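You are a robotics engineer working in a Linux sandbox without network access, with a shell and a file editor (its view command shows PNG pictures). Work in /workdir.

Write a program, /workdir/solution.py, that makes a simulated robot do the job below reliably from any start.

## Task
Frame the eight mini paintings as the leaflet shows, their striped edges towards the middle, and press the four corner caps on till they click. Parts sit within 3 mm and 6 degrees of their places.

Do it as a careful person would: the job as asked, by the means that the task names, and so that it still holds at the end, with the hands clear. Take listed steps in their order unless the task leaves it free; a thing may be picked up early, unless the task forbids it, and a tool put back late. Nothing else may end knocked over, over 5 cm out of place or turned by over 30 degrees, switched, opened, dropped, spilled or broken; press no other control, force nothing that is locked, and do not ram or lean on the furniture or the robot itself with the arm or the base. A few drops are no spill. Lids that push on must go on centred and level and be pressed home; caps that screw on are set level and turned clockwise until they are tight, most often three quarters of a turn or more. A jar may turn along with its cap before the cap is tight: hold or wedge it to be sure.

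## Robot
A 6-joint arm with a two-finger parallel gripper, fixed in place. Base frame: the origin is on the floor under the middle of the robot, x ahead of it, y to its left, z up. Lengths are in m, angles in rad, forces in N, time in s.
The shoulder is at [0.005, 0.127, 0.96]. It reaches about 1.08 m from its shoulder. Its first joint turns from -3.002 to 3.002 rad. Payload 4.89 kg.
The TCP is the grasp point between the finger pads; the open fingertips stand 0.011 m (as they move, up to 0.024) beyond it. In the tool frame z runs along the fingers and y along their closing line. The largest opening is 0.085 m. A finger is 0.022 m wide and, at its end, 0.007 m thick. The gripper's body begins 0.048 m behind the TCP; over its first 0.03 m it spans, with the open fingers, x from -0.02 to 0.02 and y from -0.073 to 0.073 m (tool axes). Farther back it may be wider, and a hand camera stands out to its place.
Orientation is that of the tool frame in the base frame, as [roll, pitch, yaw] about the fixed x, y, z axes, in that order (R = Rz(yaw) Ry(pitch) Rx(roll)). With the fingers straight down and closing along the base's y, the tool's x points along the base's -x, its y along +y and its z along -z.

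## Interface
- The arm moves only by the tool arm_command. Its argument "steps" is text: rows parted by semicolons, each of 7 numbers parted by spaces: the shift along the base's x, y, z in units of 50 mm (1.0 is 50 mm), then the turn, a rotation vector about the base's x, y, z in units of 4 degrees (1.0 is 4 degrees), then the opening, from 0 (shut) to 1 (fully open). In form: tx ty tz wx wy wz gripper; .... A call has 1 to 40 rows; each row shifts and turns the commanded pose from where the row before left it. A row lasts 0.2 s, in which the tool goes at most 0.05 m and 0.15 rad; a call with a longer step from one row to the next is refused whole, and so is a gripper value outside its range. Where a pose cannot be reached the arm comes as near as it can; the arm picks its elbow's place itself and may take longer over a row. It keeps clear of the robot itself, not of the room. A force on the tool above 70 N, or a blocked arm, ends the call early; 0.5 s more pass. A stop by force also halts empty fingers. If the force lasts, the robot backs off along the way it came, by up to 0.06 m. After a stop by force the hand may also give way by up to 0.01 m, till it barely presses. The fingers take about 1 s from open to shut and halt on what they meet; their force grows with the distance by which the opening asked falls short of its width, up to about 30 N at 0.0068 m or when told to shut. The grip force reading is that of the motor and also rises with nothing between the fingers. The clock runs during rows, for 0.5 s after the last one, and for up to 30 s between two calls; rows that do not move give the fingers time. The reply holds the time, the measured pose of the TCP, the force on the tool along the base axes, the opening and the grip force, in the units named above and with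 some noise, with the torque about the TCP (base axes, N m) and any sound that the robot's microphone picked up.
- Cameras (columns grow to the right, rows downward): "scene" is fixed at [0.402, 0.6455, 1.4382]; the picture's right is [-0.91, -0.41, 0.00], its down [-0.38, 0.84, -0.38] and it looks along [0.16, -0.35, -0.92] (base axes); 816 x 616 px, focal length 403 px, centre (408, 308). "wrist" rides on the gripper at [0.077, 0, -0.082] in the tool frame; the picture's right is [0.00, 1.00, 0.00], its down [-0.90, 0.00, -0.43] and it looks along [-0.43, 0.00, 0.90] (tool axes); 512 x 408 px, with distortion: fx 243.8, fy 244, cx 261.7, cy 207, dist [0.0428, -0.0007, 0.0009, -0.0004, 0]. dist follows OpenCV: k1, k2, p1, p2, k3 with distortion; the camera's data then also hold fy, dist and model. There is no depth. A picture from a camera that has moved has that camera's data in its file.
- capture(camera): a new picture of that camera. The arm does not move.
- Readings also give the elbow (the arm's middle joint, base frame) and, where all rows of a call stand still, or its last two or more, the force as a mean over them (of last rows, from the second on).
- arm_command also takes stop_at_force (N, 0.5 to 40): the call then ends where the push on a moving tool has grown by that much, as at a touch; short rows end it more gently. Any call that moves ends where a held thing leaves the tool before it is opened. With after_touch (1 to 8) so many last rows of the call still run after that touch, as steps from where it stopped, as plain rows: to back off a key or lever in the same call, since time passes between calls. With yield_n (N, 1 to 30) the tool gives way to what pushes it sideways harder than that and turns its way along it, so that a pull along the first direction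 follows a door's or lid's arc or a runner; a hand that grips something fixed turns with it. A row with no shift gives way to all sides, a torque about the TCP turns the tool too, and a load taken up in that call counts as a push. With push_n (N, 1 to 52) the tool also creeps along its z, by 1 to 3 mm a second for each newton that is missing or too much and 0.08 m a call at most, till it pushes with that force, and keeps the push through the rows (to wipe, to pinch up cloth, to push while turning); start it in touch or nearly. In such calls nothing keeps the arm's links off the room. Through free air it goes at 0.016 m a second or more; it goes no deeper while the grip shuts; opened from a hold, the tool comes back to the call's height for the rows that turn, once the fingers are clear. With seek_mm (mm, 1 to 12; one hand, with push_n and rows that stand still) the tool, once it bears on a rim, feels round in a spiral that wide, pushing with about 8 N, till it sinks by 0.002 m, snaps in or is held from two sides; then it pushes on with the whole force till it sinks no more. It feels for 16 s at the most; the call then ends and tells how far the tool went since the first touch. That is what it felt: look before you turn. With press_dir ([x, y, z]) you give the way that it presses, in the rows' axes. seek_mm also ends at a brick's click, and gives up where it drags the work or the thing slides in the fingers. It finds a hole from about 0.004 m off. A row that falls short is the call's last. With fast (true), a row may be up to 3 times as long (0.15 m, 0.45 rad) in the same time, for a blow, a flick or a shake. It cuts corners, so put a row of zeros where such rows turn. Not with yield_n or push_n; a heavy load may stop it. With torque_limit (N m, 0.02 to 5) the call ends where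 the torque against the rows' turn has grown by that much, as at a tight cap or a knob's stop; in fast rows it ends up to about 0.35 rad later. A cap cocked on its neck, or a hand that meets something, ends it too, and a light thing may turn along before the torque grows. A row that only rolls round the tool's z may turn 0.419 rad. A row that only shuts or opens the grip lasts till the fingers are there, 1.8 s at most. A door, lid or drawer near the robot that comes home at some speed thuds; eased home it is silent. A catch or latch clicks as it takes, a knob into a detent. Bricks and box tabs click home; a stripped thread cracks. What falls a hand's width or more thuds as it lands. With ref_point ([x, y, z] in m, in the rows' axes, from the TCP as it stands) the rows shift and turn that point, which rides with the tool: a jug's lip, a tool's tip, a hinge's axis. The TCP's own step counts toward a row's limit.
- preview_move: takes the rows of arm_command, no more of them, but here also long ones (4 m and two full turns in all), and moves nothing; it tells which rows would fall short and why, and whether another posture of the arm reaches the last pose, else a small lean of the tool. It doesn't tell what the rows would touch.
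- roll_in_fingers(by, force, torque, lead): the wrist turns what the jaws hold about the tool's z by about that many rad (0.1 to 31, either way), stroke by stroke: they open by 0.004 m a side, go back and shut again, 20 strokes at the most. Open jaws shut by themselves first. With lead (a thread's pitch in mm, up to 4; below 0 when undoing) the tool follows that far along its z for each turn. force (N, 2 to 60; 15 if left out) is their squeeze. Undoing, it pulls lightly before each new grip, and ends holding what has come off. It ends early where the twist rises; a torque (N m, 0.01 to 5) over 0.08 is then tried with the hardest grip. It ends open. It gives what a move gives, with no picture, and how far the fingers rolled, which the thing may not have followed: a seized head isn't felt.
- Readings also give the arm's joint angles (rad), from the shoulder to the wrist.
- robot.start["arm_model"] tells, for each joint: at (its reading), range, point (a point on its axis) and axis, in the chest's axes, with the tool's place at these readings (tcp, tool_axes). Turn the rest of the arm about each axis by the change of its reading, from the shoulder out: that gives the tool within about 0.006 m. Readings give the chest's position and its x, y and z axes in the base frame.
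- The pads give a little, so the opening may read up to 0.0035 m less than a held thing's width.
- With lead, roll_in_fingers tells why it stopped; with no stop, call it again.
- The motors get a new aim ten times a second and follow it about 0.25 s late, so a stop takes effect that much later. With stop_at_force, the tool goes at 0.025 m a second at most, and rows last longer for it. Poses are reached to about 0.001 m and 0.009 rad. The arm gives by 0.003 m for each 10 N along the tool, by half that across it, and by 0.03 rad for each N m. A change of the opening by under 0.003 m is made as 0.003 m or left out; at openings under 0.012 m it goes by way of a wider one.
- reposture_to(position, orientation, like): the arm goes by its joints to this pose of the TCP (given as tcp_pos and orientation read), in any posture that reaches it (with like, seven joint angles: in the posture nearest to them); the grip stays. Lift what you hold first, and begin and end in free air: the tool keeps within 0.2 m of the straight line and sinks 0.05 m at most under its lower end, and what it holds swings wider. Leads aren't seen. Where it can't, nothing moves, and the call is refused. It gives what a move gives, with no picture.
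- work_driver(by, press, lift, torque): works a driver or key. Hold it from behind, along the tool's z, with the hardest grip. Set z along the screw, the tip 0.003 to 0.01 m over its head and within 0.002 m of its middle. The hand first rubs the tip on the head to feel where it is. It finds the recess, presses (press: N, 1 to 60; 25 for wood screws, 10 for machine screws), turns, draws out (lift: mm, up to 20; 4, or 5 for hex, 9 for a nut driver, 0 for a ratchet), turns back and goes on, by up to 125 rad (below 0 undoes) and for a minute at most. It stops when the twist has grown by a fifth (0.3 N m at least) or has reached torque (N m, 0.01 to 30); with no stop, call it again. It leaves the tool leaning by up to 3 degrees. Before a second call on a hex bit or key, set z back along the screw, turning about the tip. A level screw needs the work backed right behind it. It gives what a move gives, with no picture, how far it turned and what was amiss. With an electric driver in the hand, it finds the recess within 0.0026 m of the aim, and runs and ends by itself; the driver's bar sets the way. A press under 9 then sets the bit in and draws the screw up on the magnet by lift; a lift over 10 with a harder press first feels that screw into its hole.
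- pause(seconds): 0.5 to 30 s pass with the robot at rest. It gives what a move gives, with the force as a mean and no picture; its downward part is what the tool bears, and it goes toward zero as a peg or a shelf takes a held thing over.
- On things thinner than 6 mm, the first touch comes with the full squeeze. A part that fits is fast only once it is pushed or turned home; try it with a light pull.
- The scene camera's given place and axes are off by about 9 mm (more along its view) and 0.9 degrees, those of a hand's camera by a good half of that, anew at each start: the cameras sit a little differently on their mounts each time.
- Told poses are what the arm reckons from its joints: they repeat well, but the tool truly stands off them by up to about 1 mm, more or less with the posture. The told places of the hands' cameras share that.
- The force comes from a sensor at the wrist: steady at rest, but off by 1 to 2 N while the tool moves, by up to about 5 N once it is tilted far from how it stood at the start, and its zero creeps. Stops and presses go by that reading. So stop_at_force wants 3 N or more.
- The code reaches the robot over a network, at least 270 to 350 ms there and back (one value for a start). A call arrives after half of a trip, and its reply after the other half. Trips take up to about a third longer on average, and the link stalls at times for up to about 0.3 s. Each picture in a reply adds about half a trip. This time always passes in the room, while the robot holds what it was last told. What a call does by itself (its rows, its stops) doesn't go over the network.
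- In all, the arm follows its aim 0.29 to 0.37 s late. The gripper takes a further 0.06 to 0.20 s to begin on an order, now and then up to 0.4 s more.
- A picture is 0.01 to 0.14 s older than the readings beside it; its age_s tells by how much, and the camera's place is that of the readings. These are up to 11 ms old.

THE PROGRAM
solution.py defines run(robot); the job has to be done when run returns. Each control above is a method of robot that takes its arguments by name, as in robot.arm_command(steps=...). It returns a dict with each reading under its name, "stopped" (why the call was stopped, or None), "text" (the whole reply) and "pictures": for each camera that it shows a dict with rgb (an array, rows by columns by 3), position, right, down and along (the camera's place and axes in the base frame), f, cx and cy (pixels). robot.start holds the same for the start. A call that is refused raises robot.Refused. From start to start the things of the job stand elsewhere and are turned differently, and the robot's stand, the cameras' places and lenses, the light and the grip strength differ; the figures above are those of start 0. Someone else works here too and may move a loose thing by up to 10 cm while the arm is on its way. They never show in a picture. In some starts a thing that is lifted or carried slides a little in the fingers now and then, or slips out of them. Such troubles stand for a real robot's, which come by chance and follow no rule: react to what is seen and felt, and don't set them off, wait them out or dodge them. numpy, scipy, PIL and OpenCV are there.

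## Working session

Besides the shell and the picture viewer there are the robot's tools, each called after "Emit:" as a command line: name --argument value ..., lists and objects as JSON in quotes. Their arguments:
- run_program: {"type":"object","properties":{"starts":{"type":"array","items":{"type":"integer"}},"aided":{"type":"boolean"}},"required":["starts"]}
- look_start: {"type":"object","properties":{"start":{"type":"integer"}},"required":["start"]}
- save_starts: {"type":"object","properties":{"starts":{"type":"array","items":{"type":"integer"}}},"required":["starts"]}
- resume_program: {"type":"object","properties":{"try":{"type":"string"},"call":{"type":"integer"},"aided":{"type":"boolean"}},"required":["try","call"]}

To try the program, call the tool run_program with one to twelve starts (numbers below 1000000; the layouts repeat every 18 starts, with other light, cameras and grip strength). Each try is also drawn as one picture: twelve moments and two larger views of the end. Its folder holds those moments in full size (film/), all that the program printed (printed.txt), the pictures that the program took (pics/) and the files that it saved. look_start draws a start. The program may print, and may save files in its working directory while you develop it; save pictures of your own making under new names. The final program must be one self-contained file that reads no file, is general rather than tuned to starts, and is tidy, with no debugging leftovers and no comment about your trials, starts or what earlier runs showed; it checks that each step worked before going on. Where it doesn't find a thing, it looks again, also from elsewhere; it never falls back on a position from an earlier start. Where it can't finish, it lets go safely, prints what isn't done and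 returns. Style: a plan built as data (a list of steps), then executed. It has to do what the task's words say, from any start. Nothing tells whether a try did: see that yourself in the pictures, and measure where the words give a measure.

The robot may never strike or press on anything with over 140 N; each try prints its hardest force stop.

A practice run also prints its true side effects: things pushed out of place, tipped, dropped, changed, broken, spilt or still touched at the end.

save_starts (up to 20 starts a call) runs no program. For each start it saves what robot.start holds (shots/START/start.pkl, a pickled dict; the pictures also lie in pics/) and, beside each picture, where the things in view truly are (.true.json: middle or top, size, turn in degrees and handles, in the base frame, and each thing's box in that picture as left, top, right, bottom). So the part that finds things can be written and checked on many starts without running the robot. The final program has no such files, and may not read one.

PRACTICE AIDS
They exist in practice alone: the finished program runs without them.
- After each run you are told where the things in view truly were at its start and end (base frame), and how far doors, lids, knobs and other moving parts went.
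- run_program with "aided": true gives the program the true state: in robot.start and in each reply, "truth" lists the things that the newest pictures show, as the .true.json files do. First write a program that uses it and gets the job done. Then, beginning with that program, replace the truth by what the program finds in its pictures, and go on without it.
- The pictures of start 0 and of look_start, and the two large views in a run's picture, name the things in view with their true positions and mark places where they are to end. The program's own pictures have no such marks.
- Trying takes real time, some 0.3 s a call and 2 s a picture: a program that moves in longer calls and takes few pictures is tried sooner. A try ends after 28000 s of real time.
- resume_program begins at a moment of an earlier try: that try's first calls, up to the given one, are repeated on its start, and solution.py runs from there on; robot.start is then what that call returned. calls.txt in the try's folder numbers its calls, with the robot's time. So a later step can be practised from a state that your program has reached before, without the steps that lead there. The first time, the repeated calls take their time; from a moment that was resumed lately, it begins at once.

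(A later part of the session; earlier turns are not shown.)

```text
start 5: the program ran to its end; ended at 164 s after 93 calls; force stops 0; side effects: none; picture: runs/005_start5/film.png
truly, at the start (base frame, m): backing board middle [0.48, 0.165, 0.772], turned -90.0 degrees; mini painting middle [0.443, -0.254, 0.755], turned -44.0 degrees; mini painting middle [0.579, 0.471, 0.757], turned 177.0 degrees; mini painting middle [0.38, 0.414, 0.757], turned 26.0 degrees; mini painting middle [0.393, -0.07, 0.757], turned -105.0 degrees; mini painting middle [0.532, -0.211, 0.757], turned 78.0 degrees; mini painting middle [0.594, 0.539, 0.757], turned -85.0 degrees; mini painting middle [0.379, -0.163, 0.757], turned -180.0 degrees; mini painting middle [0.48, 0.425, 0.757], turned -144.0 degrees; long frame rail middle [0.617, 0.165, 0.759], turned -90.0 degrees; short frame rail middle [0.66, 0.46, 0.759], turned -90.0 degrees; long frame rail middle [0.671, 0.144, 0.759], turned -90.0 degrees; short frame rail middle [0.677, -0.17, 0.759], turned 75.0 degrees; corner cap middle [0.538, 0.605, 0.747], turned 87.0 degrees; corner cap middle [0.356, 0.522, 0.747], turned -17.0 degrees; corner cap middle [0.608, -0.242, 0.756], turned 129.0 degrees
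truly, at the end (base frame, m): backing board middle [0.48, 0.165, 0.772], turned -90.0 degrees; mini painting middle [0.443, -0.254, 0.755], turned -44.0 degrees; mini painting middle [0.579, 0.471, 0.757], turned 177.0 degrees; mini painting middle [0.38, 0.414, 0.757], turned 26.0 degrees; mini painting middle [0.393, -0.07, 0.757], turned -105.0 degrees; mini painting middle [0.532, -0.211, 0.757], turned 78.0 degrees; mini painting middle [0.594, 0.539, 0.757], turned -85.0 degrees; mini painting middle [0.379, -0.163, 0.757], turned -180.0 degrees; mini painting middle [0.48, 0.425, 0.757], turned -144.0 degrees; long frame rail middle [0.617, 0.165, 0.759], turned -90.0 degrees; short frame rail middle [0.66, 0.46, 0.759], turned -90.0 degrees; long frame rail middle [0.671, 0.144, 0.759], turned -90.0 degrees; corner cap middle [0.538, 0.605, 0.747], turned 87.0 degrees; corner cap middle [0.356, 0.522, 0.747], turned -17.0 degrees; corner cap middle [0.468, -0.174, 0.756], turned -80.0 degrees
1 0.1 None {"joints allow a turn about the tool's z of": [3.316, -2.618]}
t=122.9 p [0.4843 0.4271 0.8588] err mm [ 2.3  2.5 -1.6] deg [-0.05  0.19  0.26] F [0.0, -0.2, -0.1] T [0.01, 0.0, -0.01] w 0.0851 0.1 None {"joints allow a turn about the tool's z of": [2.269, -3.84]}
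t=126.5 p [0.4831 0.4288 0.8592] err mm [ 2.   2.  -1.2] deg [-0.24  0.04  0.23] F [0.4, 0.2, -0.1] T [-0.05, 0.04, -0.01] w 0.0851 0.0 None {"joints allow a turn about the tool's z of": [3.491, -2.618]}
t=130.4 p [0.6499 0.4654 0.8979] err mm [ 2.3  1.8 -1.6] deg [-0.12  0.33 -0.04] F [0.5, 0.4, -0.5] T [-0.06, 0.08, -0.01] w 0.0851 0.1 None {"joints allow a turn about the tool's z of": [2.269, -3.84]}
t=134.1 p [0.655  0.4511 0.8977] err mm [ 2.6  1.5 -1.8] deg [-0.13  0.21  0.27] F [0.4, 0.6, -0.1] T [-0.09, 0.06, -0.01] w 0.0851 0.1 None {"joints allow a turn about the tool's z of": [3.491, -2.443]}
t=137.8 p [0.5831 0.4718 0.859 ] err mm [ 2.1  1.3 -1.4] deg [0.06 0.1  0.16] F [0.8, -0.3, 0.3] T [0.03, 0.11, -0.01] w 0.0851 0.0 None {"joints allow a turn about the tool's z of": [2.269, -3.84]}
t=141.4 p [0.5822 0.4736 0.8592] err mm [ 2.   0.9 -1.2] deg [-0.04  0.14  0.42] F [0.0, 0.2, 0.1] T [-0.03, -0.01, -0.02] w 0.0851 0.0 None {"joints allow a turn about the tool's z of": [3.491, -2.618]}
t=144.9 p [0.3602 0.5218 0.8501] err mm [ 2.1 -0.  -0.3] deg [ 0.08 -0.18  0.1 ] F [0.5, 0.1, 0.0] T [-0.02, 0.07, 0.0] w 0.0851 0.0 None {"joints allow a turn about the tool's z of": [2.094, -3.84]}
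t=148.6 p [0.3595 0.524  0.8494] err mm [ 2.6  0.1 -1. ] deg [0.14 0.04 0.36] F [0.6, 0.2, -0.3] T [-0.03, 0.07, -0.02] w 0.0851 0.1 None {"joints allow a turn about the tool's z of": [3.316, -2.618]}
t=152.4 p [0.5985 0.5391 0.8595] err mm [ 2.5  0.5 -0.9] deg [-0.23 -0.07  0.24] F [0.4, 0.5, 0.2] T [-0.09, 0.05, -0.02] w 0.0851 0.2 None {"joints allow a turn about the tool's z of": [2.094, -3.84]}
t=156.0 p [0.5972 0.5409 0.8595] err mm [ 2.1  0.1 -0.9] deg [ 0.14 -0.2   0.04] F [0.8, -0.4, -0.3] T [0.05, 0.11, -0.01] w 0.0851 0.1 None {"joints allow a turn about the tool's z of": [3.316, -2.618]}
t=159.7 p [0.5426 0.6053 0.8497] err mm [ 2.5  0.6 -0.7] deg [-0.09  0.01  0.47] F [0.9, -0.6, -0.1] T [0.08, 0.12, -0.02] w 0.0851 0.0 None {"joints allow a turn about the tool's z of": [2.094, -3.84]}
t=163.4 p [0.5411 0.6067 0.85  ] err mm [ 2.1 -0.1 -0.4] deg [0.02 0.03 0.32] F [0.8, 0.0, 0.0] T [-0.01, 0.11, -0.01] w 0.0851 0.1 None {"joints allow a turn about the tool's z of": [3.316, -2.618]}

start 6: the program ran to its end; ended at 162 s after 93 calls; force stops 0; side effects: none; picture: runs/005_start6/film.png
truly, at the start (base frame, m): backing board middle [0.464, 0.348, 0.772], turned -80.0 degrees; mini painting middle [0.421, 0.131, 0.757], turned 0.0 degrees; mini painting middle [0.513, 0.692, 0.757], turned 104.0 degrees; mini painting middle [0.429, 0.66, 0.757], turned 23.0 degrees; mini painting middle [0.469, -0.046, 0.754], turned 20.0 degrees; mini painting middle [0.662, 0.09, 0.757], turned -70.0 degrees; mini painting middle [0.591, 0.64, 0.757], turned 22.0 degrees; mini painting middle [0.512, 0.084, 0.757], turned -117.0 degrees; mini painting middle [0.427, 0.757, 0.757], turned 122.0 degrees; long frame rail middle [0.616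, 0.378, 0.759], turned -90.0 degrees; short frame rail middle [0.656, 0.673, 0.759], turned -90.0 degrees; long frame rail middle [0.668, 0.378, 0.759], turned -90.0 degrees; short frame rail middle [0.634, -0.025, 0.759], turned 13.0 degrees; corner cap middle [0.744, 0.51, 0.748], turned -75.0 degrees; corner cap middle [0.552, 0.774, 0.756], turned 29.0 degrees; corner cap middle [0.475, 0.012, 0.756], turned -162.0 degrees
truly, at the end (base frame, m): backing board middle [0.464, 0.348, 0.772], turned -80.0 degrees; mini painting middle [0.513, 0.692, 0.757], turned 104.0 degrees; mini painting middle [0.429, 0.66, 0.757], turned 23.0 degrees; mini painting middle [0.469, -0.046, 0.754], turned 20.0 degrees; mini painting middle [0.662, 0.09, 0.757], turned -70.0 degrees; mini painting middle [0.591, 0.64, 0.757], turned 22.0 degrees; mini painting middle [0.512, 0.084, 0.757], turned -117.0 degrees; mini painting middle [0.427, 0.757, 0.757], turned 122.0 degrees; long frame rail middle [0.616, 0.378, 0.759], turned -90.0 degrees; short frame rail middle [0.656, 0.673, 0.759], turned -90.0 degrees; long frame rail middle [0.668, 0.378, 0.759], turned -90.0 degrees; short frame rail middle [0.634, -0.025, 0.759], turned 13.0 degrees; corner cap middle [0.552, 0.774, 0.756], turned 29.0 degrees; corner cap middle [0.475, 0.012, 0.756], turned -162.0 degrees; corner cap middle [0.597, 0.088, 0.756], turned 83.0 degrees; framing board middle [0.534, 0.377, 0.744], turned -90.0 degrees
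 None {"joints allow a turn about the tool's z of": [3.491, -2.443]}
t=121.8 p [0.5964 0.6427 0.8586] err mm [ 3.4  3.1 -1.8] deg [-0.07  0.13  0.24] F [0.6, -0.7, 0.1] T [0.11, 0.07, 0.0] w 0.0852 0.1 None {"joints allow a turn about the tool's z of": [2.094, -3.84]}
t=125.3 p [0.5959 0.6442 0.8586] err mm [ 3.9  2.4 -1.8] deg [-0.24  0.03  0.21] F [0.4, -0.6, 0.0] T [0.09, 0.04, -0.02] w 0.0852 0.0 None {"joints allow a turn about the tool's z of": [3.316, -2.618]}
t=128.9 p [0.4342 0.6617 0.8592] err mm [ 3.1  1.9 -1.2] deg [-0.11 -0.28  0.39] F [0.3, -0.4, -0.1] T [0.08, 0.03, 0.0] w 0.0852 0.0 None {"joints allow a turn about the tool's z of": [2.094, -4.014]}
t=132.5 p [0.4339 0.6637 0.8592] err mm [ 4.   1.8 -1.2] deg [ 0.17 -0.18  0.18] F [0.3, -0.1, -0.1] T [0.03, 0.03, 0.0] w 0.0852 0.0 None {"joints allow a turn about the tool's z of": [3.316, -2.793]}
t=136.3 p [0.625  0.6815 0.8865] err mm [ 4.   1.8 -2.4] deg [-0.06  0.19  0.19] F [-0.5, -0.1, 0.1] T [0.03, -0.08, -0.01] w 0.0852 0.1 None {"joints allow a turn about the tool's z of": [2.094, -3.84]}
t=139.9 p [0.6535 0.6635 0.8978] err mm [ 4.1  1.6 -1.7] deg [-0.05  0.14  0.16] F [-0.4, 0.1, 0.0] T [0.0, -0.07, -0.01] w 0.0852 0.1 None {"joints allow a turn about the tool's z of": [3.316, -2.618]}
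t=143.4 p [0.5191 0.6937 0.8587] err mm [ 4.   1.9 -1.7] deg [-0.12 -0.22  0.21] F [0.5, -0.3, -0.1] T [0.06, 0.06, -0.01] w 0.0852 0.1 None {"joints allow a turn about the tool's z of": [2.094, -3.84]}
t=147.0 p [0.5188 0.6957 0.8589] err mm [ 4.9  1.8 -1.5] deg [ 0.04 -0.06  0.41] F [0.0, -0.2, 0.2] T [0.05, -0.01, -0.01] w 0.0852 0.0 None {"joints allow a turn about the tool's z of": [3.316, -2.618]}
t=150.6 p [0.4336 0.7586 0.859 ] err mm [ 4.5  1.7 -1.4] deg [-0.22 -0.33  0.03] F [0.4, -0.6, -0.3] T [0.1, 0.04, -0.01] w 0.0852 0.1 None {"joints allow a turn about the tool's z of": [1.92, -4.014]}
t=154.2 p [0.4331 0.7601 0.8592] err mm [ 5.3  1.2 -1.2] deg [ 0.08 -0.26  0.06] F [-0.1, -0.3, 0.0] T [0.05, -0.03, -0.01] w 0.0852 0.0 None {"joints allow a turn about the tool's z of": [3.142, -2.793]}
t=158.1 p [0.5539 0.7666 0.8582] err mm [ 4.7  0.4 -0.9] deg [-0.06  0.33  0.2 ] F [0.1, -1.0, -0.2] T [0.14, 0.01, -0.01] w 0.0852 0.1 None {"joints allow a turn about the tool's z of": [2.094, -4.014]}
t=161.6 p [0.5528 0.7691 0.8581] err mm [ 4.7  0.8 -1.1] deg [0.04 0.04 0.18] F [0.4, -1.0, 0.1] T [0.15, 0.04, 0.01] w 0.0852 0.1 None {"joints allow a turn about the tool's z of": [3.316, -2.793]}

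start 7: the program ran to its end; ended at 157 s after 93 calls; force stops 0; side effects: none; picture: runs/005_start7/film.png
truly, at the start (base frame, m): backing board middle [0.515, 0.264, 0.772], turned -89.0 degrees; mini painting middle [0.418, -0.021, 0.757], turned -91.0 degrees; mini painting middle [0.585, 0.678, 0.756], turned -121.0 degrees; mini painting middle [0.565, 0.588, 0.757], turned -138.0 degrees; mini painting middle [0.575, -0.157, 0.754], turned 89.0 degrees; mini painting middle [0.713, 0.023, 0.757], turned 28.0 degrees; mini painting middle [0.426, 0.627, 0.757], turned 58.0 degrees; mini painting middle [0.426, -0.151, 0.755], turned -175.0 degrees; mini painting middle [0.57, 0.481, 0.757], turned 57.0 degrees; long frame rail middle [0.652, 0.266, 0.759], turned -89.0 degrees; short frame rail middle [0.691, 0.561, 0.759], turned -89.0 degrees; long frame rail middle [0.704, 0.267, 0.759], turned -89.0 degrees; short frame rail middle [0.49, -0.074, 0.759], turned 93.0 degrees; corner cap middle [0.648, 0.629, 0.756], turned -138.0 degrees; corner cap middle [0.424, 0.452, 0.756], turned 136.0 degrees; corner cap middle [0.636, -0.027, 0.756], turned -101.0 degrees
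truly, at the end (base frame, m): backing board middle [0.515, 0.264, 0.772], turned -89.0 degrees; mini painting middle [0.418, -0.021, 0.757], turned -91.0 degrees; mini painting middle [0.585, 0.678, 0.756], turned -121.0 degrees; mini painting middle [0.565, 0.588, 0.757], turned -138.0 degrees; mini painting middle [0.575, -0.157, 0.754], turned 89.0 degrees; mini painting middle [0.713, 0.023, 0.757], turned 28.0 degrees; mini painting middle [0.426, 0.627, 0.757], turned 58.0 degrees; mini painting middle [0.426, -0.151, 0.755], turned -175.0 degrees; mini painting middle [0.57, 0.481, 0.757], turned 57.0 degrees; long frame rail middle [0.652, 0.266, 0.759], turned -89.0 degrees; short frame rail middle [0.691, 0.561, 0.759], turned -89.0 degrees; long frame rail middle [0.704, 0.267, 0.759], turned -89.0 degrees; short frame rail middle [0.49, -0.074, 0.759], turned 93.0 degrees; corner cap middle [0.648, 0.629, 0.756], turned -138.0 degrees; corner cap middle [0.424, 0.452, 0.756], turned 136.0 degrees; corner cap middle [0.636, -0.027, 0.756], turned -101.0 degrees
 0.0852 0.2 None {"joints allow a turn about the tool's z of": [3.316, -2.618]}
t=117.4 p [0.5734 0.4826 0.8588] err mm [ 1.4  2.1 -1.6] deg [0.23 0.06 0.24] F [0.4, -1.1, -1.7] T [0.16, 0.07, 0.01] w 0.0852 0.0 None {"joints allow a turn about the tool's z of": [2.269, -3.84]}
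t=120.9 p [0.5716 0.4846 0.8591] err mm [ 0.5  1.9 -1.3] deg [0.02 0.23 0.15] F [0.5, 0.2, -0.7] T [-0.01, 0.06, -0.01] w 0.0852 0.1 None {"joints allow a turn about the tool's z of": [3.491, -2.618]}
t=124.4 p [0.6792 0.5651 0.8973] err mm [ 0.7  0.9 -2.2] deg [-0.06  0.13 -0.01] F [0.9, -0.2, 0.0] T [0.03, 0.16, -0.02] w 0.0852 0.0 None {"joints allow a turn about the tool's z of": [2.094, -3.84]}
t=127.9 p [0.6845 0.5528 0.8977] err mm [ 0.8  2.5 -1.8] deg [-0.05 -0.08  0.08] F [0.3, -0.6, -1.4] T [0.08, 0.06, 0.0] w 0.0852 0.0 None {"joints allow a turn about the tool's z of": [3.316, -2.618]}
t=131.4 p [0.5678 0.5897 0.8586] err mm [ 0.8  2.1 -1.8] deg [-0.11 -0.1   0.04] F [0.5, -0.3, 0.2] T [0.05, 0.09, 0.01] w 0.0852 0.1 None {"joints allow a turn about the tool's z of": [2.094, -3.84]}
t=134.9 p [0.5661 0.5913 0.8587] err mm [ 0.1  1.5 -1.7] deg [ 0.   -0.11  0.01] F [0.5, -0.4, -0.8] T [0.06, 0.08, -0.01] w 0.0852 0.0 None {"joints allow a turn about the tool's z of": [3.316, -2.618]}
t=138.4 p [0.429  0.6275 0.8583] err mm [ 0.9  0.7 -2.1] deg [0.27 0.09 0.23] F [0.9, -0.5, -1.0] T [0.08, 0.14, 0.0] w 0.0852 0.2 None {"joints allow a turn about the tool's z of": [2.094, -4.014]}
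t=142.0 p [0.4286 0.6291 0.8584] err mm [ 1.7  0.2 -2. ] deg [0.03 0.34 0.26] F [1.0, -0.3, -1.0] T [0.06, 0.16, 0.01] w 0.0852 0.2 None {"joints allow a turn about the tool's z of": [3.316, -2.793]}
t=145.7 p [0.6513 0.6296 0.858 ] err mm [ 1.3  1.  -1.4] deg [-0.04  0.24  0.21] F [0.7, -0.3, -0.6] T [0.05, 0.13, 0.02] w 0.0852 0.1 None {"joints allow a turn about the tool's z of": [2.094, -3.84]}
t=149.2 p [0.6507 0.6312 0.8583] err mm [ 1.6  0.4 -1.1] deg [-0.15 -0.02  0.24] F [-0.3, -0.5, -1.3] T [0.09, -0.04, -0.01] w 0.0852 0.1 None {"joints allow a turn about the tool's z of": [3.316, -2.618]}
t=152.6 p [0.588  0.6785 0.8574] err mm [ 0.9  0.8 -2. ] deg [-0.16 -0.09  0.36] F [0.4, -0.7, -0.9] T [0.12, 0.07, 0.01] w 0.0852 0.0 None {"joints allow a turn about the tool's z of": [2.094, -3.84]}
t=156.1 p [0.5877 0.6798 0.8577] err mm [ 1.7 -0.  -1.7] deg [ 0.01 -0.11  0.1 ] F [0.0, -0.1, -1.0] T [0.02, 0.02, 0.0] w 0.0852 0.1 None {"joints allow a turn about the tool's z of": [3.316, -2.618]}

start 8: the program ran to its end; ended at 159 s after 93 calls; force stops 0; side effects: none; picture: runs/005_start8/film.png
truly, at the start (base frame, m): backing board middle [0.582, 0.306, 0.772], turned -90.0 degrees; mini painting middle [0.503, -0.106, 0.757], turned -75.0 degrees; mini painting middle [0.634, 0.625, 0.757], turned -167.0 degrees; mini painting middle [0.558, 0.556, 0.757], turned -19.0 degrees; mini painting middle [0.701, 0.084, 0.757], turned 174.0 degrees; mini painting middle [0.597, 0.091, 0.757], turned -174.0 degrees; mini painting middle [0.464, 0.632, 0.755], turned 59.0 degrees; mini painting middle [0.457, -0.022, 0.754], turned 174.0 degrees; mini painting middle [0.538, 0.723, 0.756], turned -130.0 degrees; long frame rail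 middle [0.719, 0.305, 0.759], turned -90.0 degrees; short frame rail middle [0.764, 0.599, 0.759], turned -90.0 degrees; long frame rail middle [0.771, 0.304, 0.759], turned -90.0 degrees; short frame rail middle [0.681, -0.099, 0.759], turned -90.0 degrees; corner cap middle [0.695, 0.675, 0.756], turned 176.0 degrees; corner cap middle [0.667, 0.538, 0.756], turned -124.0 degrees; corner cap middle [0.562, -0.101, 0.756], turned 88.0 degrees
truly, at the end (base frame, m): backing board middle [0.582, 0.306, 0.772], turned -90.0 degrees; mini painting middle [0.634, 0.625, 0.757], turned -167.0 degrees; mini painting middle [0.558, 0.556, 0.757], turned -19.0 degrees; mini painting middle [0.464, 0.632, 0.755], turned 59.0 degrees; mini painting middle [0.538, 0.723, 0.756], turned -130.0 degrees; long frame rail middle [0.719, 0.305, 0.759], turned -90.0 degrees; short frame rail middle [0.764, 0.599, 0.759], turned -90.0 degrees; corner cap middle [0.695, 0.675, 0.756], turned 176.0 degrees; framing board middle [0.637, 0.305, 0.744], turned -90.0 degrees
.0, -0.01] w 0.0851 0.1 None {"joints allow a turn about the tool's z of": [3.491, -2.618]}
t=119.0 p [0.5602 0.5553 0.8599] err mm [ 0.2 -0.3 -0.5] deg [-0.2   0.04  0.12] F [-0.3, 0.3, 0.6] T [-0.05, -0.05, 0.0] w 0.0851 0.1 None {"joints allow a turn about the tool's z of": [2.094, -3.84]}
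t=122.5 p [0.5598 0.5571 0.8596] err mm [ 0.7 -0.7 -0.8] deg [-0.11 -0.18  0.37] F [-0.2, 0.1, 0.5] T [-0.02, -0.04, 0.0] w 0.0851 0.0 None {"joints allow a turn about the tool's z of": [3.316, -2.618]}
t=126.2 p [0.7432 0.5938 0.8976] err mm [ 1.  -0.6 -0.7] deg [ 0.09 -0.1   0.1 ] F [-0.1, -0.1, 0.1] T [-0.01, -0.01, 0.0] w 0.0851 0.1 None {"joints allow a turn about the tool's z of": [2.094, -3.84]}
t=129.7 p [0.7444 0.5698 0.8887] err mm [ 0.8  0.1 -0.2] deg [0.31 0.04 0.3 ] F [0.2, 0.4, 0.4] T [-0.07, 0.02, 0.0] w 0.0851 0.1 None {"joints allow a turn about the tool's z of": [3.491, -2.618]}
t=133.2 p [0.6365 0.6248 0.8597] err mm [ 0.5  0.2 -0.7] deg [0.11 0.09 0.36] F [-0.1, 0.2, 0.2] T [-0.04, -0.01, 0.01] w 0.0851 0.1 None {"joints allow a turn about the tool's z of": [2.094, -3.84]}
t=136.7 p [0.6354 0.6262 0.8599] err mm [ 0.3 -0.6 -0.5] deg [0.01 0.24 0.16] F [0.0, -0.2, 0.1] T [0.02, -0.02, 0.01] w 0.0851 0.0 None {"joints allow a turn about the tool's z of": [3.316, -2.618]}
t=140.2 p [0.4664 0.6322 0.858 ] err mm [ 0.3  0.4 -0.4] deg [ 0.06 -0.29  0.47] F [-0.2, -0.2, 0.3] T [0.02, -0.02, 0.0] w 0.0851 0.1 None {"joints allow a turn about the tool's z of": [2.094, -3.84]}
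t=143.7 p [0.4658 0.6333 0.8581] err mm [ 0.9 -0.6 -0.3] deg [0.35 0.06 0.27] F [0.3, 0.2, 0.7] T [-0.05, 0.04, -0.02] w 0.0851 0.2 None {"joints allow a turn about the tool's z of": [3.316, -2.618]}
t=147.4 p [0.6912 0.6678 0.859 ] err mm [ 0.3 -0.2 -0.1] deg [ 0.14 -0.22  0.35] F [0.3, -0.6, 0.1] T [0.07, 0.07, 0.0] w 0.0851 0.0 None {"joints allow a turn about the tool's z of": [2.094, -3.84]}
t=150.9 p [0.6903 0.6698 0.8583] err mm [ 0.4 -0.4 -0.9] deg [0.08 0.29 0.2 ] F [0.4, -0.3, 0.7] T [0.05, 0.07, -0.01] w 0.0851 0.0 None {"joints allow a turn about the tool's z of": [3.316, -2.618]}
t=154.4 p [0.5408 0.7219 0.8587] err mm [ 0.7 -0.9 -0.7] deg [ 0.08 -0.12  0.28] F [0.5, 0.1, 0.7] T [-0.02, 0.08, 0.01] w 0.0851 0.1 None {"joints allow a turn about the tool's z of": [2.094, -3.84]}
t=157.9 p [0.5397 0.7235 0.8588] err mm [ 0.8 -1.4 -0.6] deg [0.14 0.03 0.54] F [0.0, 0.4, 0.6] T [-0.07, 0.0, -0.01] w 0.0851 0.1 None {"joints allow a turn about the tool's z of": [3.316, -2.793]}
```

```bash
cd /workdir; cat > dev/quiet.py <<'E'
_log=open('log.txt','w')
import builtins
def print(*a,**k): builtins.print(*a,file=_log,flush=True)
E
cat > dev/e3b.py <<'E'
_run=run
def run(robot):
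    _run(robot)
    def step(rows):
        o=robot.arm_command(steps=rows); print('STEP',rows[:60],o['tcp_pos'],o['orientation'],o['time'])
    step('0 0 0 0 0 0 1')
    for i in range(5): step('-0.004 0 0 0 0 0 1')
    for i in range(3): step('0.01 0 0 0 0 0 1')
    step(';'.join(['-0.0014 0 0 0 0 0 1']*30))
    for i in range(3): step('0 0 0 0 0 0.025 1')
    step('0 0 0 0 0 0 1')
E
cat dev/quiet.py dev/base.py dev/e3.py dev/e3b.py > solution.py
```

```text
(no output)
```

Emit:
run_program --starts '[9,10,11,12,13,14,15,16,17]' --aided true

```text
start 9: the program ran to its end; ended at 191 s after 107 calls; force stops 0; side effects: none; picture: runs/006_start9/film.png
truly, at the start (base frame, m): backing board middle [0.687, 0.321, 0.772], turned -90.0 degrees; mini painting middle [0.609, 0.106, 0.757], turned 32.0 degrees; mini painting middle [0.714, 0.602, 0.757], turned -159.0 degrees; mini painting middle [0.629, 0.567, 0.757], turned -90.0 degrees; mini painting middle [0.809, -0.078, 0.757], turned 72.0 degrees; mini painting middle [0.762, 0.115, 0.757], turned -90.0 degrees; mini painting middle [0.576, 0.66, 0.756], turned -164.0 degrees; mini painting middle [0.67, -0.092, 0.756], turned -78.0 degrees; mini painting middle [0.897, 0.624, 0.757], turned -172.0 degrees; long frame rail middle [0.813, 0.215, 0.759], turned 89.0 degrees; short frame rail middle [0.713, 0.729, 0.759], turned 10.0 degrees; long frame rail middle [0.876, 0.32, 0.759], turned -90.0 degrees; short frame rail middle [0.885, 0.053, 0.759], turned 92.0 degrees; corner cap middle [0.568, 0.564, 0.748], turned -62.0 degrees; corner cap middle [0.655, 0.68, 0.756], turned -98.0 degrees; corner cap middle [0.755, 0.031, 0.756], turned 57.0 degrees
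truly, at the end (base frame, m): backing board middle [0.687, 0.321, 0.772], turned -90.0 degrees; mini painting middle [0.714, 0.602, 0.757], turned -159.0 degrees; mini painting middle [0.629, 0.567, 0.757], turned -90.0 degrees; mini painting middle [0.809, -0.078, 0.757], turned 72.0 degrees; mini painting middle [0.576, 0.66, 0.756], turned -164.0 degrees; mini painting middle [0.897, 0.624, 0.757], turned -172.0 degrees; long frame rail middle [0.813, 0.215, 0.759], turned 89.0 degrees; short frame rail middle [0.713, 0.729, 0.759], turned 10.0 degrees; long frame rail middle [0.876, 0.32, 0.759], turned -90.0 degrees; short frame rail middle [0.885, 0.053, 0.759], turned 92.0 degrees; corner cap middle [0.568, 0.564, 0.748], turned -62.0 degrees; corner cap middle [0.655, 0.68, 0.756], turned -98.0 degrees; framing board middle [0.742, 0.321, 0.744], turned -90.0 degrees

start 10: the program ran to its end; ended at 179 s after 107 calls; force stops 0; side effects: none; picture: runs/006_start10/film.png
truly, at the start (base frame, m): backing board middle [0.492, 0.191, 0.772], turned 91.0 degrees; mini painting middle [0.592, -0.082, 0.757], turned -144.0 degrees; mini painting middle [0.528, 0.556, 0.757], turned -133.0 degrees; mini painting middle [0.631, 0.433, 0.757], turned 38.0 degrees; mini painting middle [0.572, -0.206, 0.757], turned 179.0 degrees; mini painting middle [0.766, -0.13, 0.754], turned 2.0 degrees; mini painting middle [0.441, 0.553, 0.757], turned -136.0 degrees; mini painting middle [0.435, -0.173, 0.757], turned 119.0 degrees; mini painting middle [0.447, 0.424, 0.757], turned -48.0 degrees; long frame rail middle [0.667, 0.165, 0.759], turned -90.0 degrees; short frame rail middle [0.693, 0.525, 0.759], turned 88.0 degrees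; long frame rail middle [0.719, 0.165, 0.759], turned -90.0 degrees; short frame rail middle [0.69, -0.198, 0.759], turned -97.0 degrees; corner cap middle [0.744, 0.353, 0.756], turned -105.0 degrees; corner cap middle [0.624, 0.541, 0.756], turned -86.0 degrees; corner cap middle [0.438, -0.031, 0.756], turned 168.0 degrees
truly, at the end (base frame, m): backing board middle [0.492, 0.191, 0.772], turned 91.0 degrees; mini painting middle [0.592, -0.082, 0.757], turned -144.0 degrees; mini painting middle [0.528, 0.556, 0.757], turned -133.0 degrees; mini painting middle [0.631, 0.433, 0.757], turned 38.0 degrees; mini painting middle [0.766, -0.13, 0.754], turned 2.0 degrees; mini painting middle [0.441, 0.553, 0.757], turned -136.0 degrees; mini painting middle [0.447, 0.424, 0.757], turned -48.0 degrees; long frame rail middle [0.667, 0.165, 0.759], turned -90.0 degrees; short frame rail middle [0.693, 0.525, 0.759], turned 88.0 degrees; long frame rail middle [0.719, 0.165, 0.759], turned -90.0 degrees; short frame rail middle [0.69, -0.198, 0.759], turned -97.0 degrees; corner cap middle [0.744, 0.353, 0.756], turned -105.0 degrees; corner cap middle [0.624, 0.541, 0.756], turned -86.0 degrees; framing board middle [0.585, 0.165, 0.744], turned -90.0 degrees

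start 11: the program ran to its end; ended at 181 s after 107 calls; force stops 0; side effects: none; picture: runs/006_start11/film.png
truly, at the start (base frame, m): backing board middle [0.597, 0.341, 0.772], turned 93.0 degrees; mini painting middle [0.576, -0.049, 0.756], turned -113.0 degrees; mini painting middle [0.828, 0.658, 0.757], turned -161.0 degrees; mini painting middle [0.72, 0.698, 0.757], turned 19.0 degrees; mini painting middle [0.655, 0.104, 0.757], turned 90.0 degrees; mini painting middle [0.558, 0.107, 0.757], turned -82.0 degrees; mini painting middle [0.513, 0.668, 0.755], turned -172.0 degrees; mini painting middle [0.751, 0.015, 0.757], turned 23.0 degrees; mini painting middle [0.656, 0.59, 0.757], turned 172.0 degrees; long frame rail middle [0.767, 0.365, 0.759], turned -90.0 degrees; short frame rail middle [0.703, 0.803, 0.75], turned -2.0 degrees; long frame rail middle [0.819, 0.365, 0.759], turned -90.0 degrees; short frame rail middle [0.81, 0.07, 0.759], turned -90.0 degrees; corner cap middle [0.704, 0.53, 0.756], turned 179.0 degrees; corner cap middle [0.619, 0.722, 0.756], turned 85.0 degrees; corner cap middle [0.769, 0.163, 0.756], turned 75.0 degrees
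truly, at the end (base frame, m): backing board middle [0.597, 0.341, 0.772], turned 93.0 degrees; mini painting middle [0.828, 0.658, 0.757], turned -161.0 degrees; mini painting middle [0.72, 0.698, 0.757], turned 19.0 degrees; mini painting middle [0.655, 0.104, 0.757], turned 90.0 degrees; mini painting middle [0.513, 0.668, 0.755], turned -172.0 degrees; mini painting middle [0.656, 0.59, 0.757], turned 172.0 degrees; long frame rail middle [0.767, 0.365, 0.759], turned -90.0 degrees; short frame rail middle [0.703, 0.803, 0.75], turned -2.0 degrees; long frame rail middle [0.819, 0.365, 0.759], turned -90.0 degrees; corner cap middle [0.704, 0.53, 0.756], turned 179.0 degrees; corner cap middle [0.619, 0.722, 0.756], turned 85.0 degrees; framing board middle [0.685, 0.365, 0.744], turned -90.0 degrees

start 12: the program ran to its end; ended at 181 s after 107 calls; force stops 0; side effects: none; picture: runs/006_start12/film.png
truly, at the start (base frame, m): backing board middle [0.633, 0.178, 0.772], turned -91.0 degrees; mini painting middle [0.567, -0.065, 0.757], turned -1.0 degrees; mini painting middle [0.645, 0.573, 0.757], turned 46.0 degrees; mini painting middle [0.564, 0.449, 0.757], turned 152.0 degrees; mini painting middle [0.591, -0.162, 0.757], turned -68.0 degrees; mini painting middle [0.652, -0.067, 0.757], turned 89.0 degrees; mini painting middle [0.759, 0.512, 0.757], turned -88.0 degrees; mini painting middle [0.756, -0.183, 0.757], turned -3.0 degrees; mini painting middle [0.543, 0.588, 0.755], turned 31.0 degrees; long frame rail middle [0.776, 0.26, 0.759], turned -95.0 degrees; short frame rail middle [0.845, 0.49, 0.759], turned 101.0 degrees; long frame rail middle [0.822, 0.173, 0.759], turned -91.0 degrees; short frame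 rail middle [0.805, -0.121, 0.759], turned -91.0 degrees; corner cap middle [0.499, 0.527, 0.747], turned 16.0 degrees; corner cap middle [0.652, 0.364, 0.756], turned -151.0 degrees; corner cap middle [0.859, -0.137, 0.747], turned 60.0 degrees
truly, at the end (base frame, m): backing board middle [0.633, 0.178, 0.772], turned -91.0 degrees; mini painting middle [0.567, -0.065, 0.757], turned -1.0 degrees; mini painting middle [0.645, 0.573, 0.757], turned 46.0 degrees; mini painting middle [0.564, 0.449, 0.757], turned 152.0 degrees; mini painting middle [0.591, -0.162, 0.757], turned -68.0 degrees; mini painting middle [0.759, 0.512, 0.757], turned -88.0 degrees; mini painting middle [0.543, 0.588, 0.755], turned 31.0 degrees; long frame rail middle [0.776, 0.26, 0.759], turned -95.0 degrees; short frame rail middle [0.845, 0.49, 0.759], turned 101.0 degrees; long frame rail middle [0.822, 0.173, 0.759], turned -91.0 degrees; corner cap middle [0.499, 0.527, 0.747], turned 16.0 degrees

start 13: the program ran to its end; ended at 174 s after 107 calls; force stops 0; side effects: none; picture: runs/006_start13/film.png
truly, at the start (base frame, m): backing board middle [0.53, 0.265, 0.772], turned -90.0 degrees; mini painting middle [0.531, -0.151, 0.756], turned 31.0 degrees; mini painting middle [0.583, 0.644, 0.757], turned 99.0 degrees; mini painting middle [0.436, 0.476, 0.757], turned 168.0 degrees; mini painting middle [0.611, 0.02, 0.757], turned 84.0 degrees; mini painting middle [0.638, -0.135, 0.757], turned -131.0 degrees; mini painting middle [0.435, 0.609, 0.757], turned -158.0 degrees; mini painting middle [0.414, -0.07, 0.756], turned 111.0 degrees; mini painting middle [0.514, 0.5, 0.757], turned 110.0 degrees; long frame rail middle [0.667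, 0.265, 0.759], turned -90.0 degrees; short frame rail middle [0.71, 0.56, 0.759], turned -90.0 degrees; long frame rail middle [0.719, 0.265, 0.759], turned -90.0 degrees; short frame rail middle [0.751, 0.015, 0.759], turned -171.0 degrees; corner cap middle [0.497, 0.654, 0.756], turned 48.0 degrees; corner cap middle [0.777, 0.541, 0.747], turned -10.0 degrees; corner cap middle [0.774, -0.037, 0.747], turned -115.0 degrees
truly, at the end (base frame, m): backing board middle [0.53, 0.265, 0.772], turned -90.0 degrees; mini painting middle [0.583, 0.644, 0.757], turned 99.0 degrees; mini painting middle [0.435, 0.609, 0.757], turned -158.0 degrees; mini painting middle [0.414, -0.07, 0.756], turned 111.0 degrees; mini painting middle [0.514, 0.5, 0.757], turned 110.0 degrees; long frame rail middle [0.667, 0.265, 0.759], turned -90.0 degrees; short frame rail middle [0.71, 0.56, 0.759], turned -90.0 degrees; long frame rail middle [0.719, 0.265, 0.759], turned -90.0 degrees; corner cap middle [0.497, 0.654, 0.756], turned 48.0 degrees; framing board middle [0.585, 0.265, 0.744], turned -90.0 degrees

start 14: the program ran to its end; ended at 172 s after 107 calls; force stops 0; side effects: none; picture: runs/006_start14/film.png
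truly, at the start (base frame, m): backing board middle [0.53, 0.315, 0.772], turned -90.0 degrees; mini painting middle [0.435, 0.07, 0.757], turned -75.0 degrees; mini painting middle [0.534, 0.732, 0.756], turned 21.0 degrees; mini painting middle [0.574, 0.539, 0.757], turned 135.0 degrees; mini painting middle [0.489, -0.026, 0.757], turned -62.0 degrees; mini painting middle [0.525, -0.108, 0.754], turned -87.0 degrees; mini painting middle [0.422, 0.606, 0.757], turned -145.0 degrees; mini painting middle [0.579, 0.085, 0.757], turned -12.0 degrees; mini painting middle [0.547, 0.633, 0.757], turned 86.0 degrees; long frame rail middle [0.667, 0.315, 0.759], turned -90.0 degrees; short frame rail middle [0.695, 0.709, 0.759], turned 174.0 degrees; long frame rail middle [0.719, 0.315, 0.759], turned -90.0 degrees; short frame rail middle [0.76, -0.015, 0.756], turned 83.0 degrees; corner cap middle [0.78, 0.499, 0.747], turned 72.0 degrees; corner cap middle [0.694, 0.643, 0.756], turned -68.0 degrees; corner cap middle [0.603, -0.025, 0.756], turned 10.0 degrees
truly, at the end (base frame, m): backing board middle [0.53, 0.315, 0.772], turned -90.0 degrees; mini painting middle [0.534, 0.732, 0.756], turned 21.0 degrees; mini painting middle [0.574, 0.539, 0.757], turned 135.0 degrees; mini painting middle [0.489, -0.026, 0.757], turned -62.0 degrees; mini painting middle [0.525, -0.108, 0.754], turned -87.0 degrees; mini painting middle [0.422, 0.606, 0.757], turned -145.0 degrees; mini painting middle [0.579, 0.085, 0.757], turned -12.0 degrees; mini painting middle [0.547, 0.633, 0.757], turned 86.0 degrees; long frame rail middle [0.667, 0.315, 0.759], turned -90.0 degrees; short frame rail middle [0.695, 0.709, 0.759], turned 174.0 degrees; long frame rail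 middle [0.719, 0.315, 0.759], turned -90.0 degrees; short frame rail middle [0.76, -0.015, 0.756], turned 83.0 degrees; corner cap middle [0.694, 0.643, 0.756], turned -68.0 degrees; corner cap middle [0.603, -0.025, 0.756], turned 10.0 degrees; corner cap middle [0.672, -0.011, 0.756], turned -157.0 degrees; framing board middle [0.585, 0.315, 0.744], turned -90.0 degrees

start 15: the program ran to its end; ended at 178 s after 107 calls; force stops 0; side effects: none; picture: runs/006_start15/film.png
truly, at the start (base frame, m): backing board middle [0.509, 0.208, 0.772], turned 96.0 degrees; mini painting middle [0.64, -0.016, 0.757], turned -47.0 degrees; mini painting middle [0.544, 0.581, 0.757], turned -163.0 degrees; mini painting middle [0.412, 0.472, 0.755], turned -24.0 degrees; mini painting middle [0.554, -0.088, 0.757], turned -134.0 degrees; mini painting middle [0.434, -0.211, 0.753], turned -89.0 degrees; mini painting middle [0.424, 0.638, 0.754], turned 99.0 degrees; mini painting middle [0.603, -0.197, 0.757], turned -32.0 degrees; mini painting middle [0.555, 0.46, 0.757], turned 0.0 degrees; long frame rail middle [0.667, 0.215, 0.759], turned -90.0 degrees; short frame rail middle [0.705, 0.55, 0.759], turned -2.0 degrees; long frame rail middle [0.719, 0.215, 0.759], turned -90.0 degrees; short frame rail middle [0.71, -0.08, 0.759], turned -90.0 degrees; corner cap middle [0.605, 0.494, 0.756], turned -109.0 degrees; corner cap middle [0.629, 0.41, 0.756], turned 149.0 degrees; corner cap middle [0.405, -0.134, 0.748], turned -111.0 degrees
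truly, at the end (base frame, m): backing board middle [0.509, 0.208, 0.772], turned 96.0 degrees; mini painting middle [0.64, -0.016, 0.757], turned -47.0 degrees; mini painting middle [0.544, 0.581, 0.757], turned -163.0 degrees; mini painting middle [0.412, 0.472, 0.755], turned -24.0 degrees; mini painting middle [0.554, -0.088, 0.757], turned -134.0 degrees; mini painting middle [0.434, -0.211, 0.753], turned -89.0 degrees; mini painting middle [0.424, 0.638, 0.754], turned 99.0 degrees; mini painting middle [0.603, -0.197, 0.757], turned -32.0 degrees; mini painting middle [0.555, 0.46, 0.757], turned 0.0 degrees; long frame rail middle [0.667, 0.215, 0.759], turned -90.0 degrees; short frame rail middle [0.705, 0.55, 0.759], turned -2.0 degrees; long frame rail middle [0.719, 0.215, 0.759], turned -90.0 degrees; short frame rail middle [0.71, -0.08, 0.759], turned -90.0 degrees; corner cap middle [0.605, 0.494, 0.756], turned -109.0 degrees; corner cap middle [0.405, -0.134, 0.748], turned -111.0 degrees; corner cap middle [0.45, 0.01, 0.756], turned 71.0 degrees

start 16: the program ran to its end; ended at 176 s after 107 calls; force stops 0; side effects: none; picture: runs/006_start16/film.png
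truly, at the start (base frame, m): backing board middle [0.58, 0.265, 0.772], turned -90.0 degrees; mini painting middle [0.505, 0.049, 0.757], turned 120.0 degrees; mini painting middle [0.575, 0.682, 0.756], turned 39.0 degrees; mini painting middle [0.52, 0.537, 0.757], turned -27.0 degrees; mini painting middle [0.64, -0.152, 0.755], turned 13.0 degrees; mini painting middle [0.546, -0.101, 0.757], turned 45.0 degrees; mini painting middle [0.67, 0.623, 0.757], turned -46.0 degrees; mini painting middle [0.456, -0.05, 0.754], turned 175.0 degrees; mini painting middle [0.677, 0.501, 0.757], turned -2.0 degrees; long frame rail middle [0.717, 0.265, 0.759], turned -90.0 degrees; short frame rail middle [0.76, 0.56, 0.759], turned -90.0 degrees; long frame rail middle [0.769, 0.265, 0.759], turned -90.0 degrees; short frame rail middle [0.791, -0.069, 0.759], turned 21.0 degrees; corner cap middle [0.461, 0.612, 0.747], turned -38.0 degrees; corner cap middle [0.508, 0.597, 0.756], turned -108.0 degrees; corner cap middle [0.669, -0.003, 0.756], turned -40.0 degrees
truly, at the end (base frame, m): backing board middle [0.58, 0.265, 0.772], turned -90.0 degrees; mini painting middle [0.575, 0.682, 0.756], turned 39.0 degrees; mini painting middle [0.52, 0.537, 0.757], turned -27.0 degrees; mini painting middle [0.67, 0.623, 0.757], turned -46.0 degrees; mini painting middle [0.677, 0.501, 0.757], turned -2.0 degrees; long frame rail middle [0.717, 0.265, 0.759], turned -90.0 degrees; short frame rail middle [0.76, 0.56, 0.759], turned -90.0 degrees; long frame rail middle [0.769, 0.265, 0.759], turned -90.0 degrees; corner cap middle [0.461, 0.612, 0.747], turned -38.0 degrees; corner cap middle [0.508, 0.597, 0.756], turned -108.0 degrees; framing board middle [0.635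, 0.265, 0.744], turned -90.0 degrees

start 17: the program ran to its end; ended at 184 s after 107 calls; force stops 0; side effects: none; picture: runs/006_start17/film.png
truly, at the start (base frame, m): backing board middle [0.535, 0.269, 0.772], turned -89.0 degrees; mini painting middle [0.568, 0.057, 0.757], turned 66.0 degrees; mini painting middle [0.621, 0.652, 0.757], turned -176.0 degrees; mini painting middle [0.438, 0.524, 0.757], turned -179.0 degrees; mini painting middle [0.561, -0.044, 0.757], turned 180.0 degrees; mini painting middle [0.416, -0.037, 0.754], turned 90.0 degrees; mini painting middle [0.44, 0.646, 0.757], turned -61.0 degrees; mini painting middle [0.492, -0.109, 0.757], turned -96.0 degrees; mini painting middle [0.631, 0.507, 0.757], turned -114.0 degrees; long frame rail middle [0.672, 0.271, 0.759], turned -89.0 degrees; short frame rail middle [0.709, 0.567, 0.759], turned -89.0 degrees; long frame rail middle [0.724, 0.272, 0.759], turned -89.0 degrees; short frame rail middle [0.668, -0.067, 0.759], turned -64.0 degrees; corner cap middle [0.407, 0.571, 0.748], turned 91.0 degrees; corner cap middle [0.669, 0.571, 0.756], turned -41.0 degrees; corner cap middle [0.409, 0.133, 0.748], turned -92.0 degrees
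truly, at the end (base frame, m): backing board middle [0.535, 0.269, 0.772], turned -89.0 degrees; mini painting middle [0.568, 0.057, 0.757], turned 66.0 degrees; mini painting middle [0.621, 0.652, 0.757], turned -176.0 degrees; mini painting middle [0.438, 0.524, 0.757], turned -179.0 degrees; mini painting middle [0.561, -0.044, 0.757], turned 180.0 degrees; mini painting middle [0.416, -0.037, 0.754], turned 90.0 degrees; mini painting middle [0.44, 0.646, 0.757], turned -61.0 degrees; mini painting middle [0.492, -0.109, 0.757], turned -96.0 degrees; mini painting middle [0.631, 0.507, 0.757], turned -114.0 degrees; long frame rail middle [0.672, 0.271, 0.759], turned -89.0 degrees; short frame rail middle [0.709, 0.567, 0.759], turned -89.0 degrees; long frame rail middle [0.724, 0.272, 0.759], turned -89.0 degrees; short frame rail middle [0.668, -0.067, 0.759], turned -64.0 degrees; corner cap middle [0.407, 0.571, 0.748], turned 91.0 degrees; corner cap middle [0.669, 0.571, 0.756], turned -41.0 degrees; corner cap middle [0.409, 0.133, 0.748], turned -92.0 degrees
```

```bash
cd /workdir; grep STEP runs/006_start10/log.txt | cut -c1-130; grep STEP runs/006_start16/log.txt | cut -c1-130
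```

```text
STEP 0 0 0 0 0 0 1 [0.5313, 0.5579, 0.8594] [-3.138, -0.005, -2.091] 158.4
STEP -0.004 0 0 0 0 0 1 [0.5313, 0.5579, 0.8594] [-3.138, -0.005, -2.091] 159.6
STEP -0.004 0 0 0 0 0 1 [0.5313, 0.5579, 0.8594] [-3.138, -0.005, -2.091] 160.7
STEP -0.004 0 0 0 0 0 1 [0.5304, 0.5585, 0.8594] [-3.138, -0.005, -2.091] 161.9
STEP -0.004 0 0 0 0 0 1 [0.5304, 0.5584, 0.8594] [-3.138, -0.005, -2.091] 163.1
STEP -0.004 0 0 0 0 0 1 [0.5304, 0.5584, 0.8594] [-3.138, -0.005, -2.091] 164.2
STEP 0.01 0 0 0 0 0 1 [0.5304, 0.5584, 0.8594] [-3.138, -0.005, -2.091] 165.4
STEP 0.01 0 0 0 0 0 1 [0.5315, 0.558, 0.8593] [-3.138, -0.005, -2.091] 166.5
STEP 0.01 0 0 0 0 0 1 [0.5314, 0.558, 0.8592] [-3.138, -0.005, -2.091] 167.7
STEP -0.0014 0 0 0 0 0 1;-0.0014 0 0 0 0 0 1;-0.0014 0 0 0 0 0 1; [0.5292, 0.5583, 0.8594] [-3.138, -0.005, -2.091] 174.6
STEP 0 0 0 0 0 0.025 1 [0.5292, 0.5583, 0.8594] [-3.138, -0.005, -2.091] 175.8
STEP 0 0 0 0 0 0.025 1 [0.5292, 0.5583, 0.8594] [-3.138, -0.005, -2.091] 177.0
STEP 0 0 0 0 0 0.025 1 [0.5292, 0.5583, 0.8594] [-3.138, -0.005, -2.082] 178.1
STEP 0 0 0 0 0 0 1 [0.5292, 0.5583, 0.8594] [-3.138, -0.005, -2.082] 179.3
STEP 0 0 0 0 0 0 1 [0.5776, 0.6834, 0.858] [3.14, 0.0, -2.066] 154.8
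STEP -0.004 0 0 0 0 0 1 [0.5776, 0.6834, 0.858] [3.14, 0.0, -2.066] 156.0
STEP -0.004 0 0 0 0 0 1 [0.5776, 0.6834, 0.8579] [3.14, 0.0, -2.066] 157.2
STEP -0.004 0 0 0 0 0 1 [0.5776, 0.6834, 0.858] [3.14, 0.0, -2.066] 158.2
STEP -0.004 0 0 0 0 0 1 [0.5776, 0.6834, 0.8579] [3.14, 0.0, -2.066] 159.3
STEP -0.004 0 0 0 0 0 1 [0.5768, 0.6838, 0.858] [3.14, 0.0, -2.066] 160.5
STEP 0.01 0 0 0 0 0 1 [0.5777, 0.6836, 0.858] [3.14, 0.0, -2.066] 161.6
STEP 0.01 0 0 0 0 0 1 [0.5777, 0.6836, 0.858] [3.14, 0.0, -2.066] 162.8
STEP 0.01 0 0 0 0 0 1 [0.5777, 0.6836, 0.858] [3.14, 0.0, -2.066] 163.9
STEP -0.0014 0 0 0 0 0 1;-0.0014 0 0 0 0 0 1;-0.0014 0 0 0 0 0 1; [0.5754, 0.6836, 0.8573] [3.14, 0.0, -2.066] 170.8
STEP 0 0 0 0 0 0.025 1 [0.5754, 0.6836, 0.8572] [3.14, 0.0, -2.066] 171.9
STEP 0 0 0 0 0 0.025 1 [0.5754, 0.6836, 0.8573] [3.14, 0.0, -2.066] 173.1
STEP 0 0 0 0 0 0.025 1 [0.5753, 0.6836, 0.8573] [3.14, 0.0, -2.057] 174.2
STEP 0 0 0 0 0 0 1 [0.5754, 0.6836, 0.8573] [3.14, 0.0, -2.057] 175.4
```

```bash
cd /workdir; mkdir -p data; for i in 0 1 2 3 4 5 6 7 8; do ln -sfn ../runs/005_start$i data/$i; done; for i in 9 10 11 12 13 14 15 16 17; do ln -sfn ../runs/006_start$i data/$i; done
python3 - <<'E'
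import pickle,glob,numpy as np,cv2
from scipy.spatial.transform import Rotation as Rot
for s in range(18):
    M=[];P=[];th={}
    for f in glob.glob(f'/workdir/data/{s}/*.pkl'):
        if 'truth' in f: continue
        d=pickle.load(open(f,'rb'))
        C=np.column_stack([d['right'],d['down'],d['along']]); M.append(d['R'].T@C); P.append(d['R'].T@(d['position']-d['p']))
        for t in d['truth']: th[(t['name'],round(t['centre'][0],2),round(t['centre'][1],2))]=t
    if s<3: print(np.round(np.mean(M,0),5).tolist(),np.round(np.mean(P,0),5),np.round(np.std(P,0),5))
    pickle.dump(list(th.values()),open(f'/workdir/data/all{s}.pk','wb'))
    m=[t for t in th.values() if t['name']=='framing board'][0]
    print(s,[(t['name'][:9],np.round(np.array(t['centre'])-m['centre'],3).tolist()[:2],t['yaw'])+((t['size'],t['tilt'],t['foot_top_z']) if s==0 else ()) for t in th.values() if t['name'].split()[-1] not in('painting','rail','cap') and t['name']!='backing board'], [t['tilt'] for t in th.values() if 'cap' in t['name']])
a=cv2.imread('/workdir/runs/003_start0/p0.png')[130:300,0:170]; b=cv2.imread('/workdir/runs/003_start0/r0.png')[60:230,190:360]; c=cv2.imread('/workdir/runs/004_start0/g0.png')[20:190,60:230]; d=cv2.imread('/workdir/runs/004_start0/g3.png')[190:360,175:345]
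cv2.imwrite('/workdir/tmp/a.png',cv2.resize(np.hstack([a,b,c,d]),None,fx=2.8,fy=2.8,interpolation=cv2.INTER_CUBIC))
E
```

```text
[[-0.00046, -0.90237, -0.43096], [1.0, -0.0002, -0.00068], [0.00053, -0.43096, 0.90237]] [ 0.07678 -0.00013 -0.08165] [0.00017 0.00023 0.00017]Traceback (most recent call last):
  File "<stdin>", line 12, in <module>
IndexError: list index out of range
```

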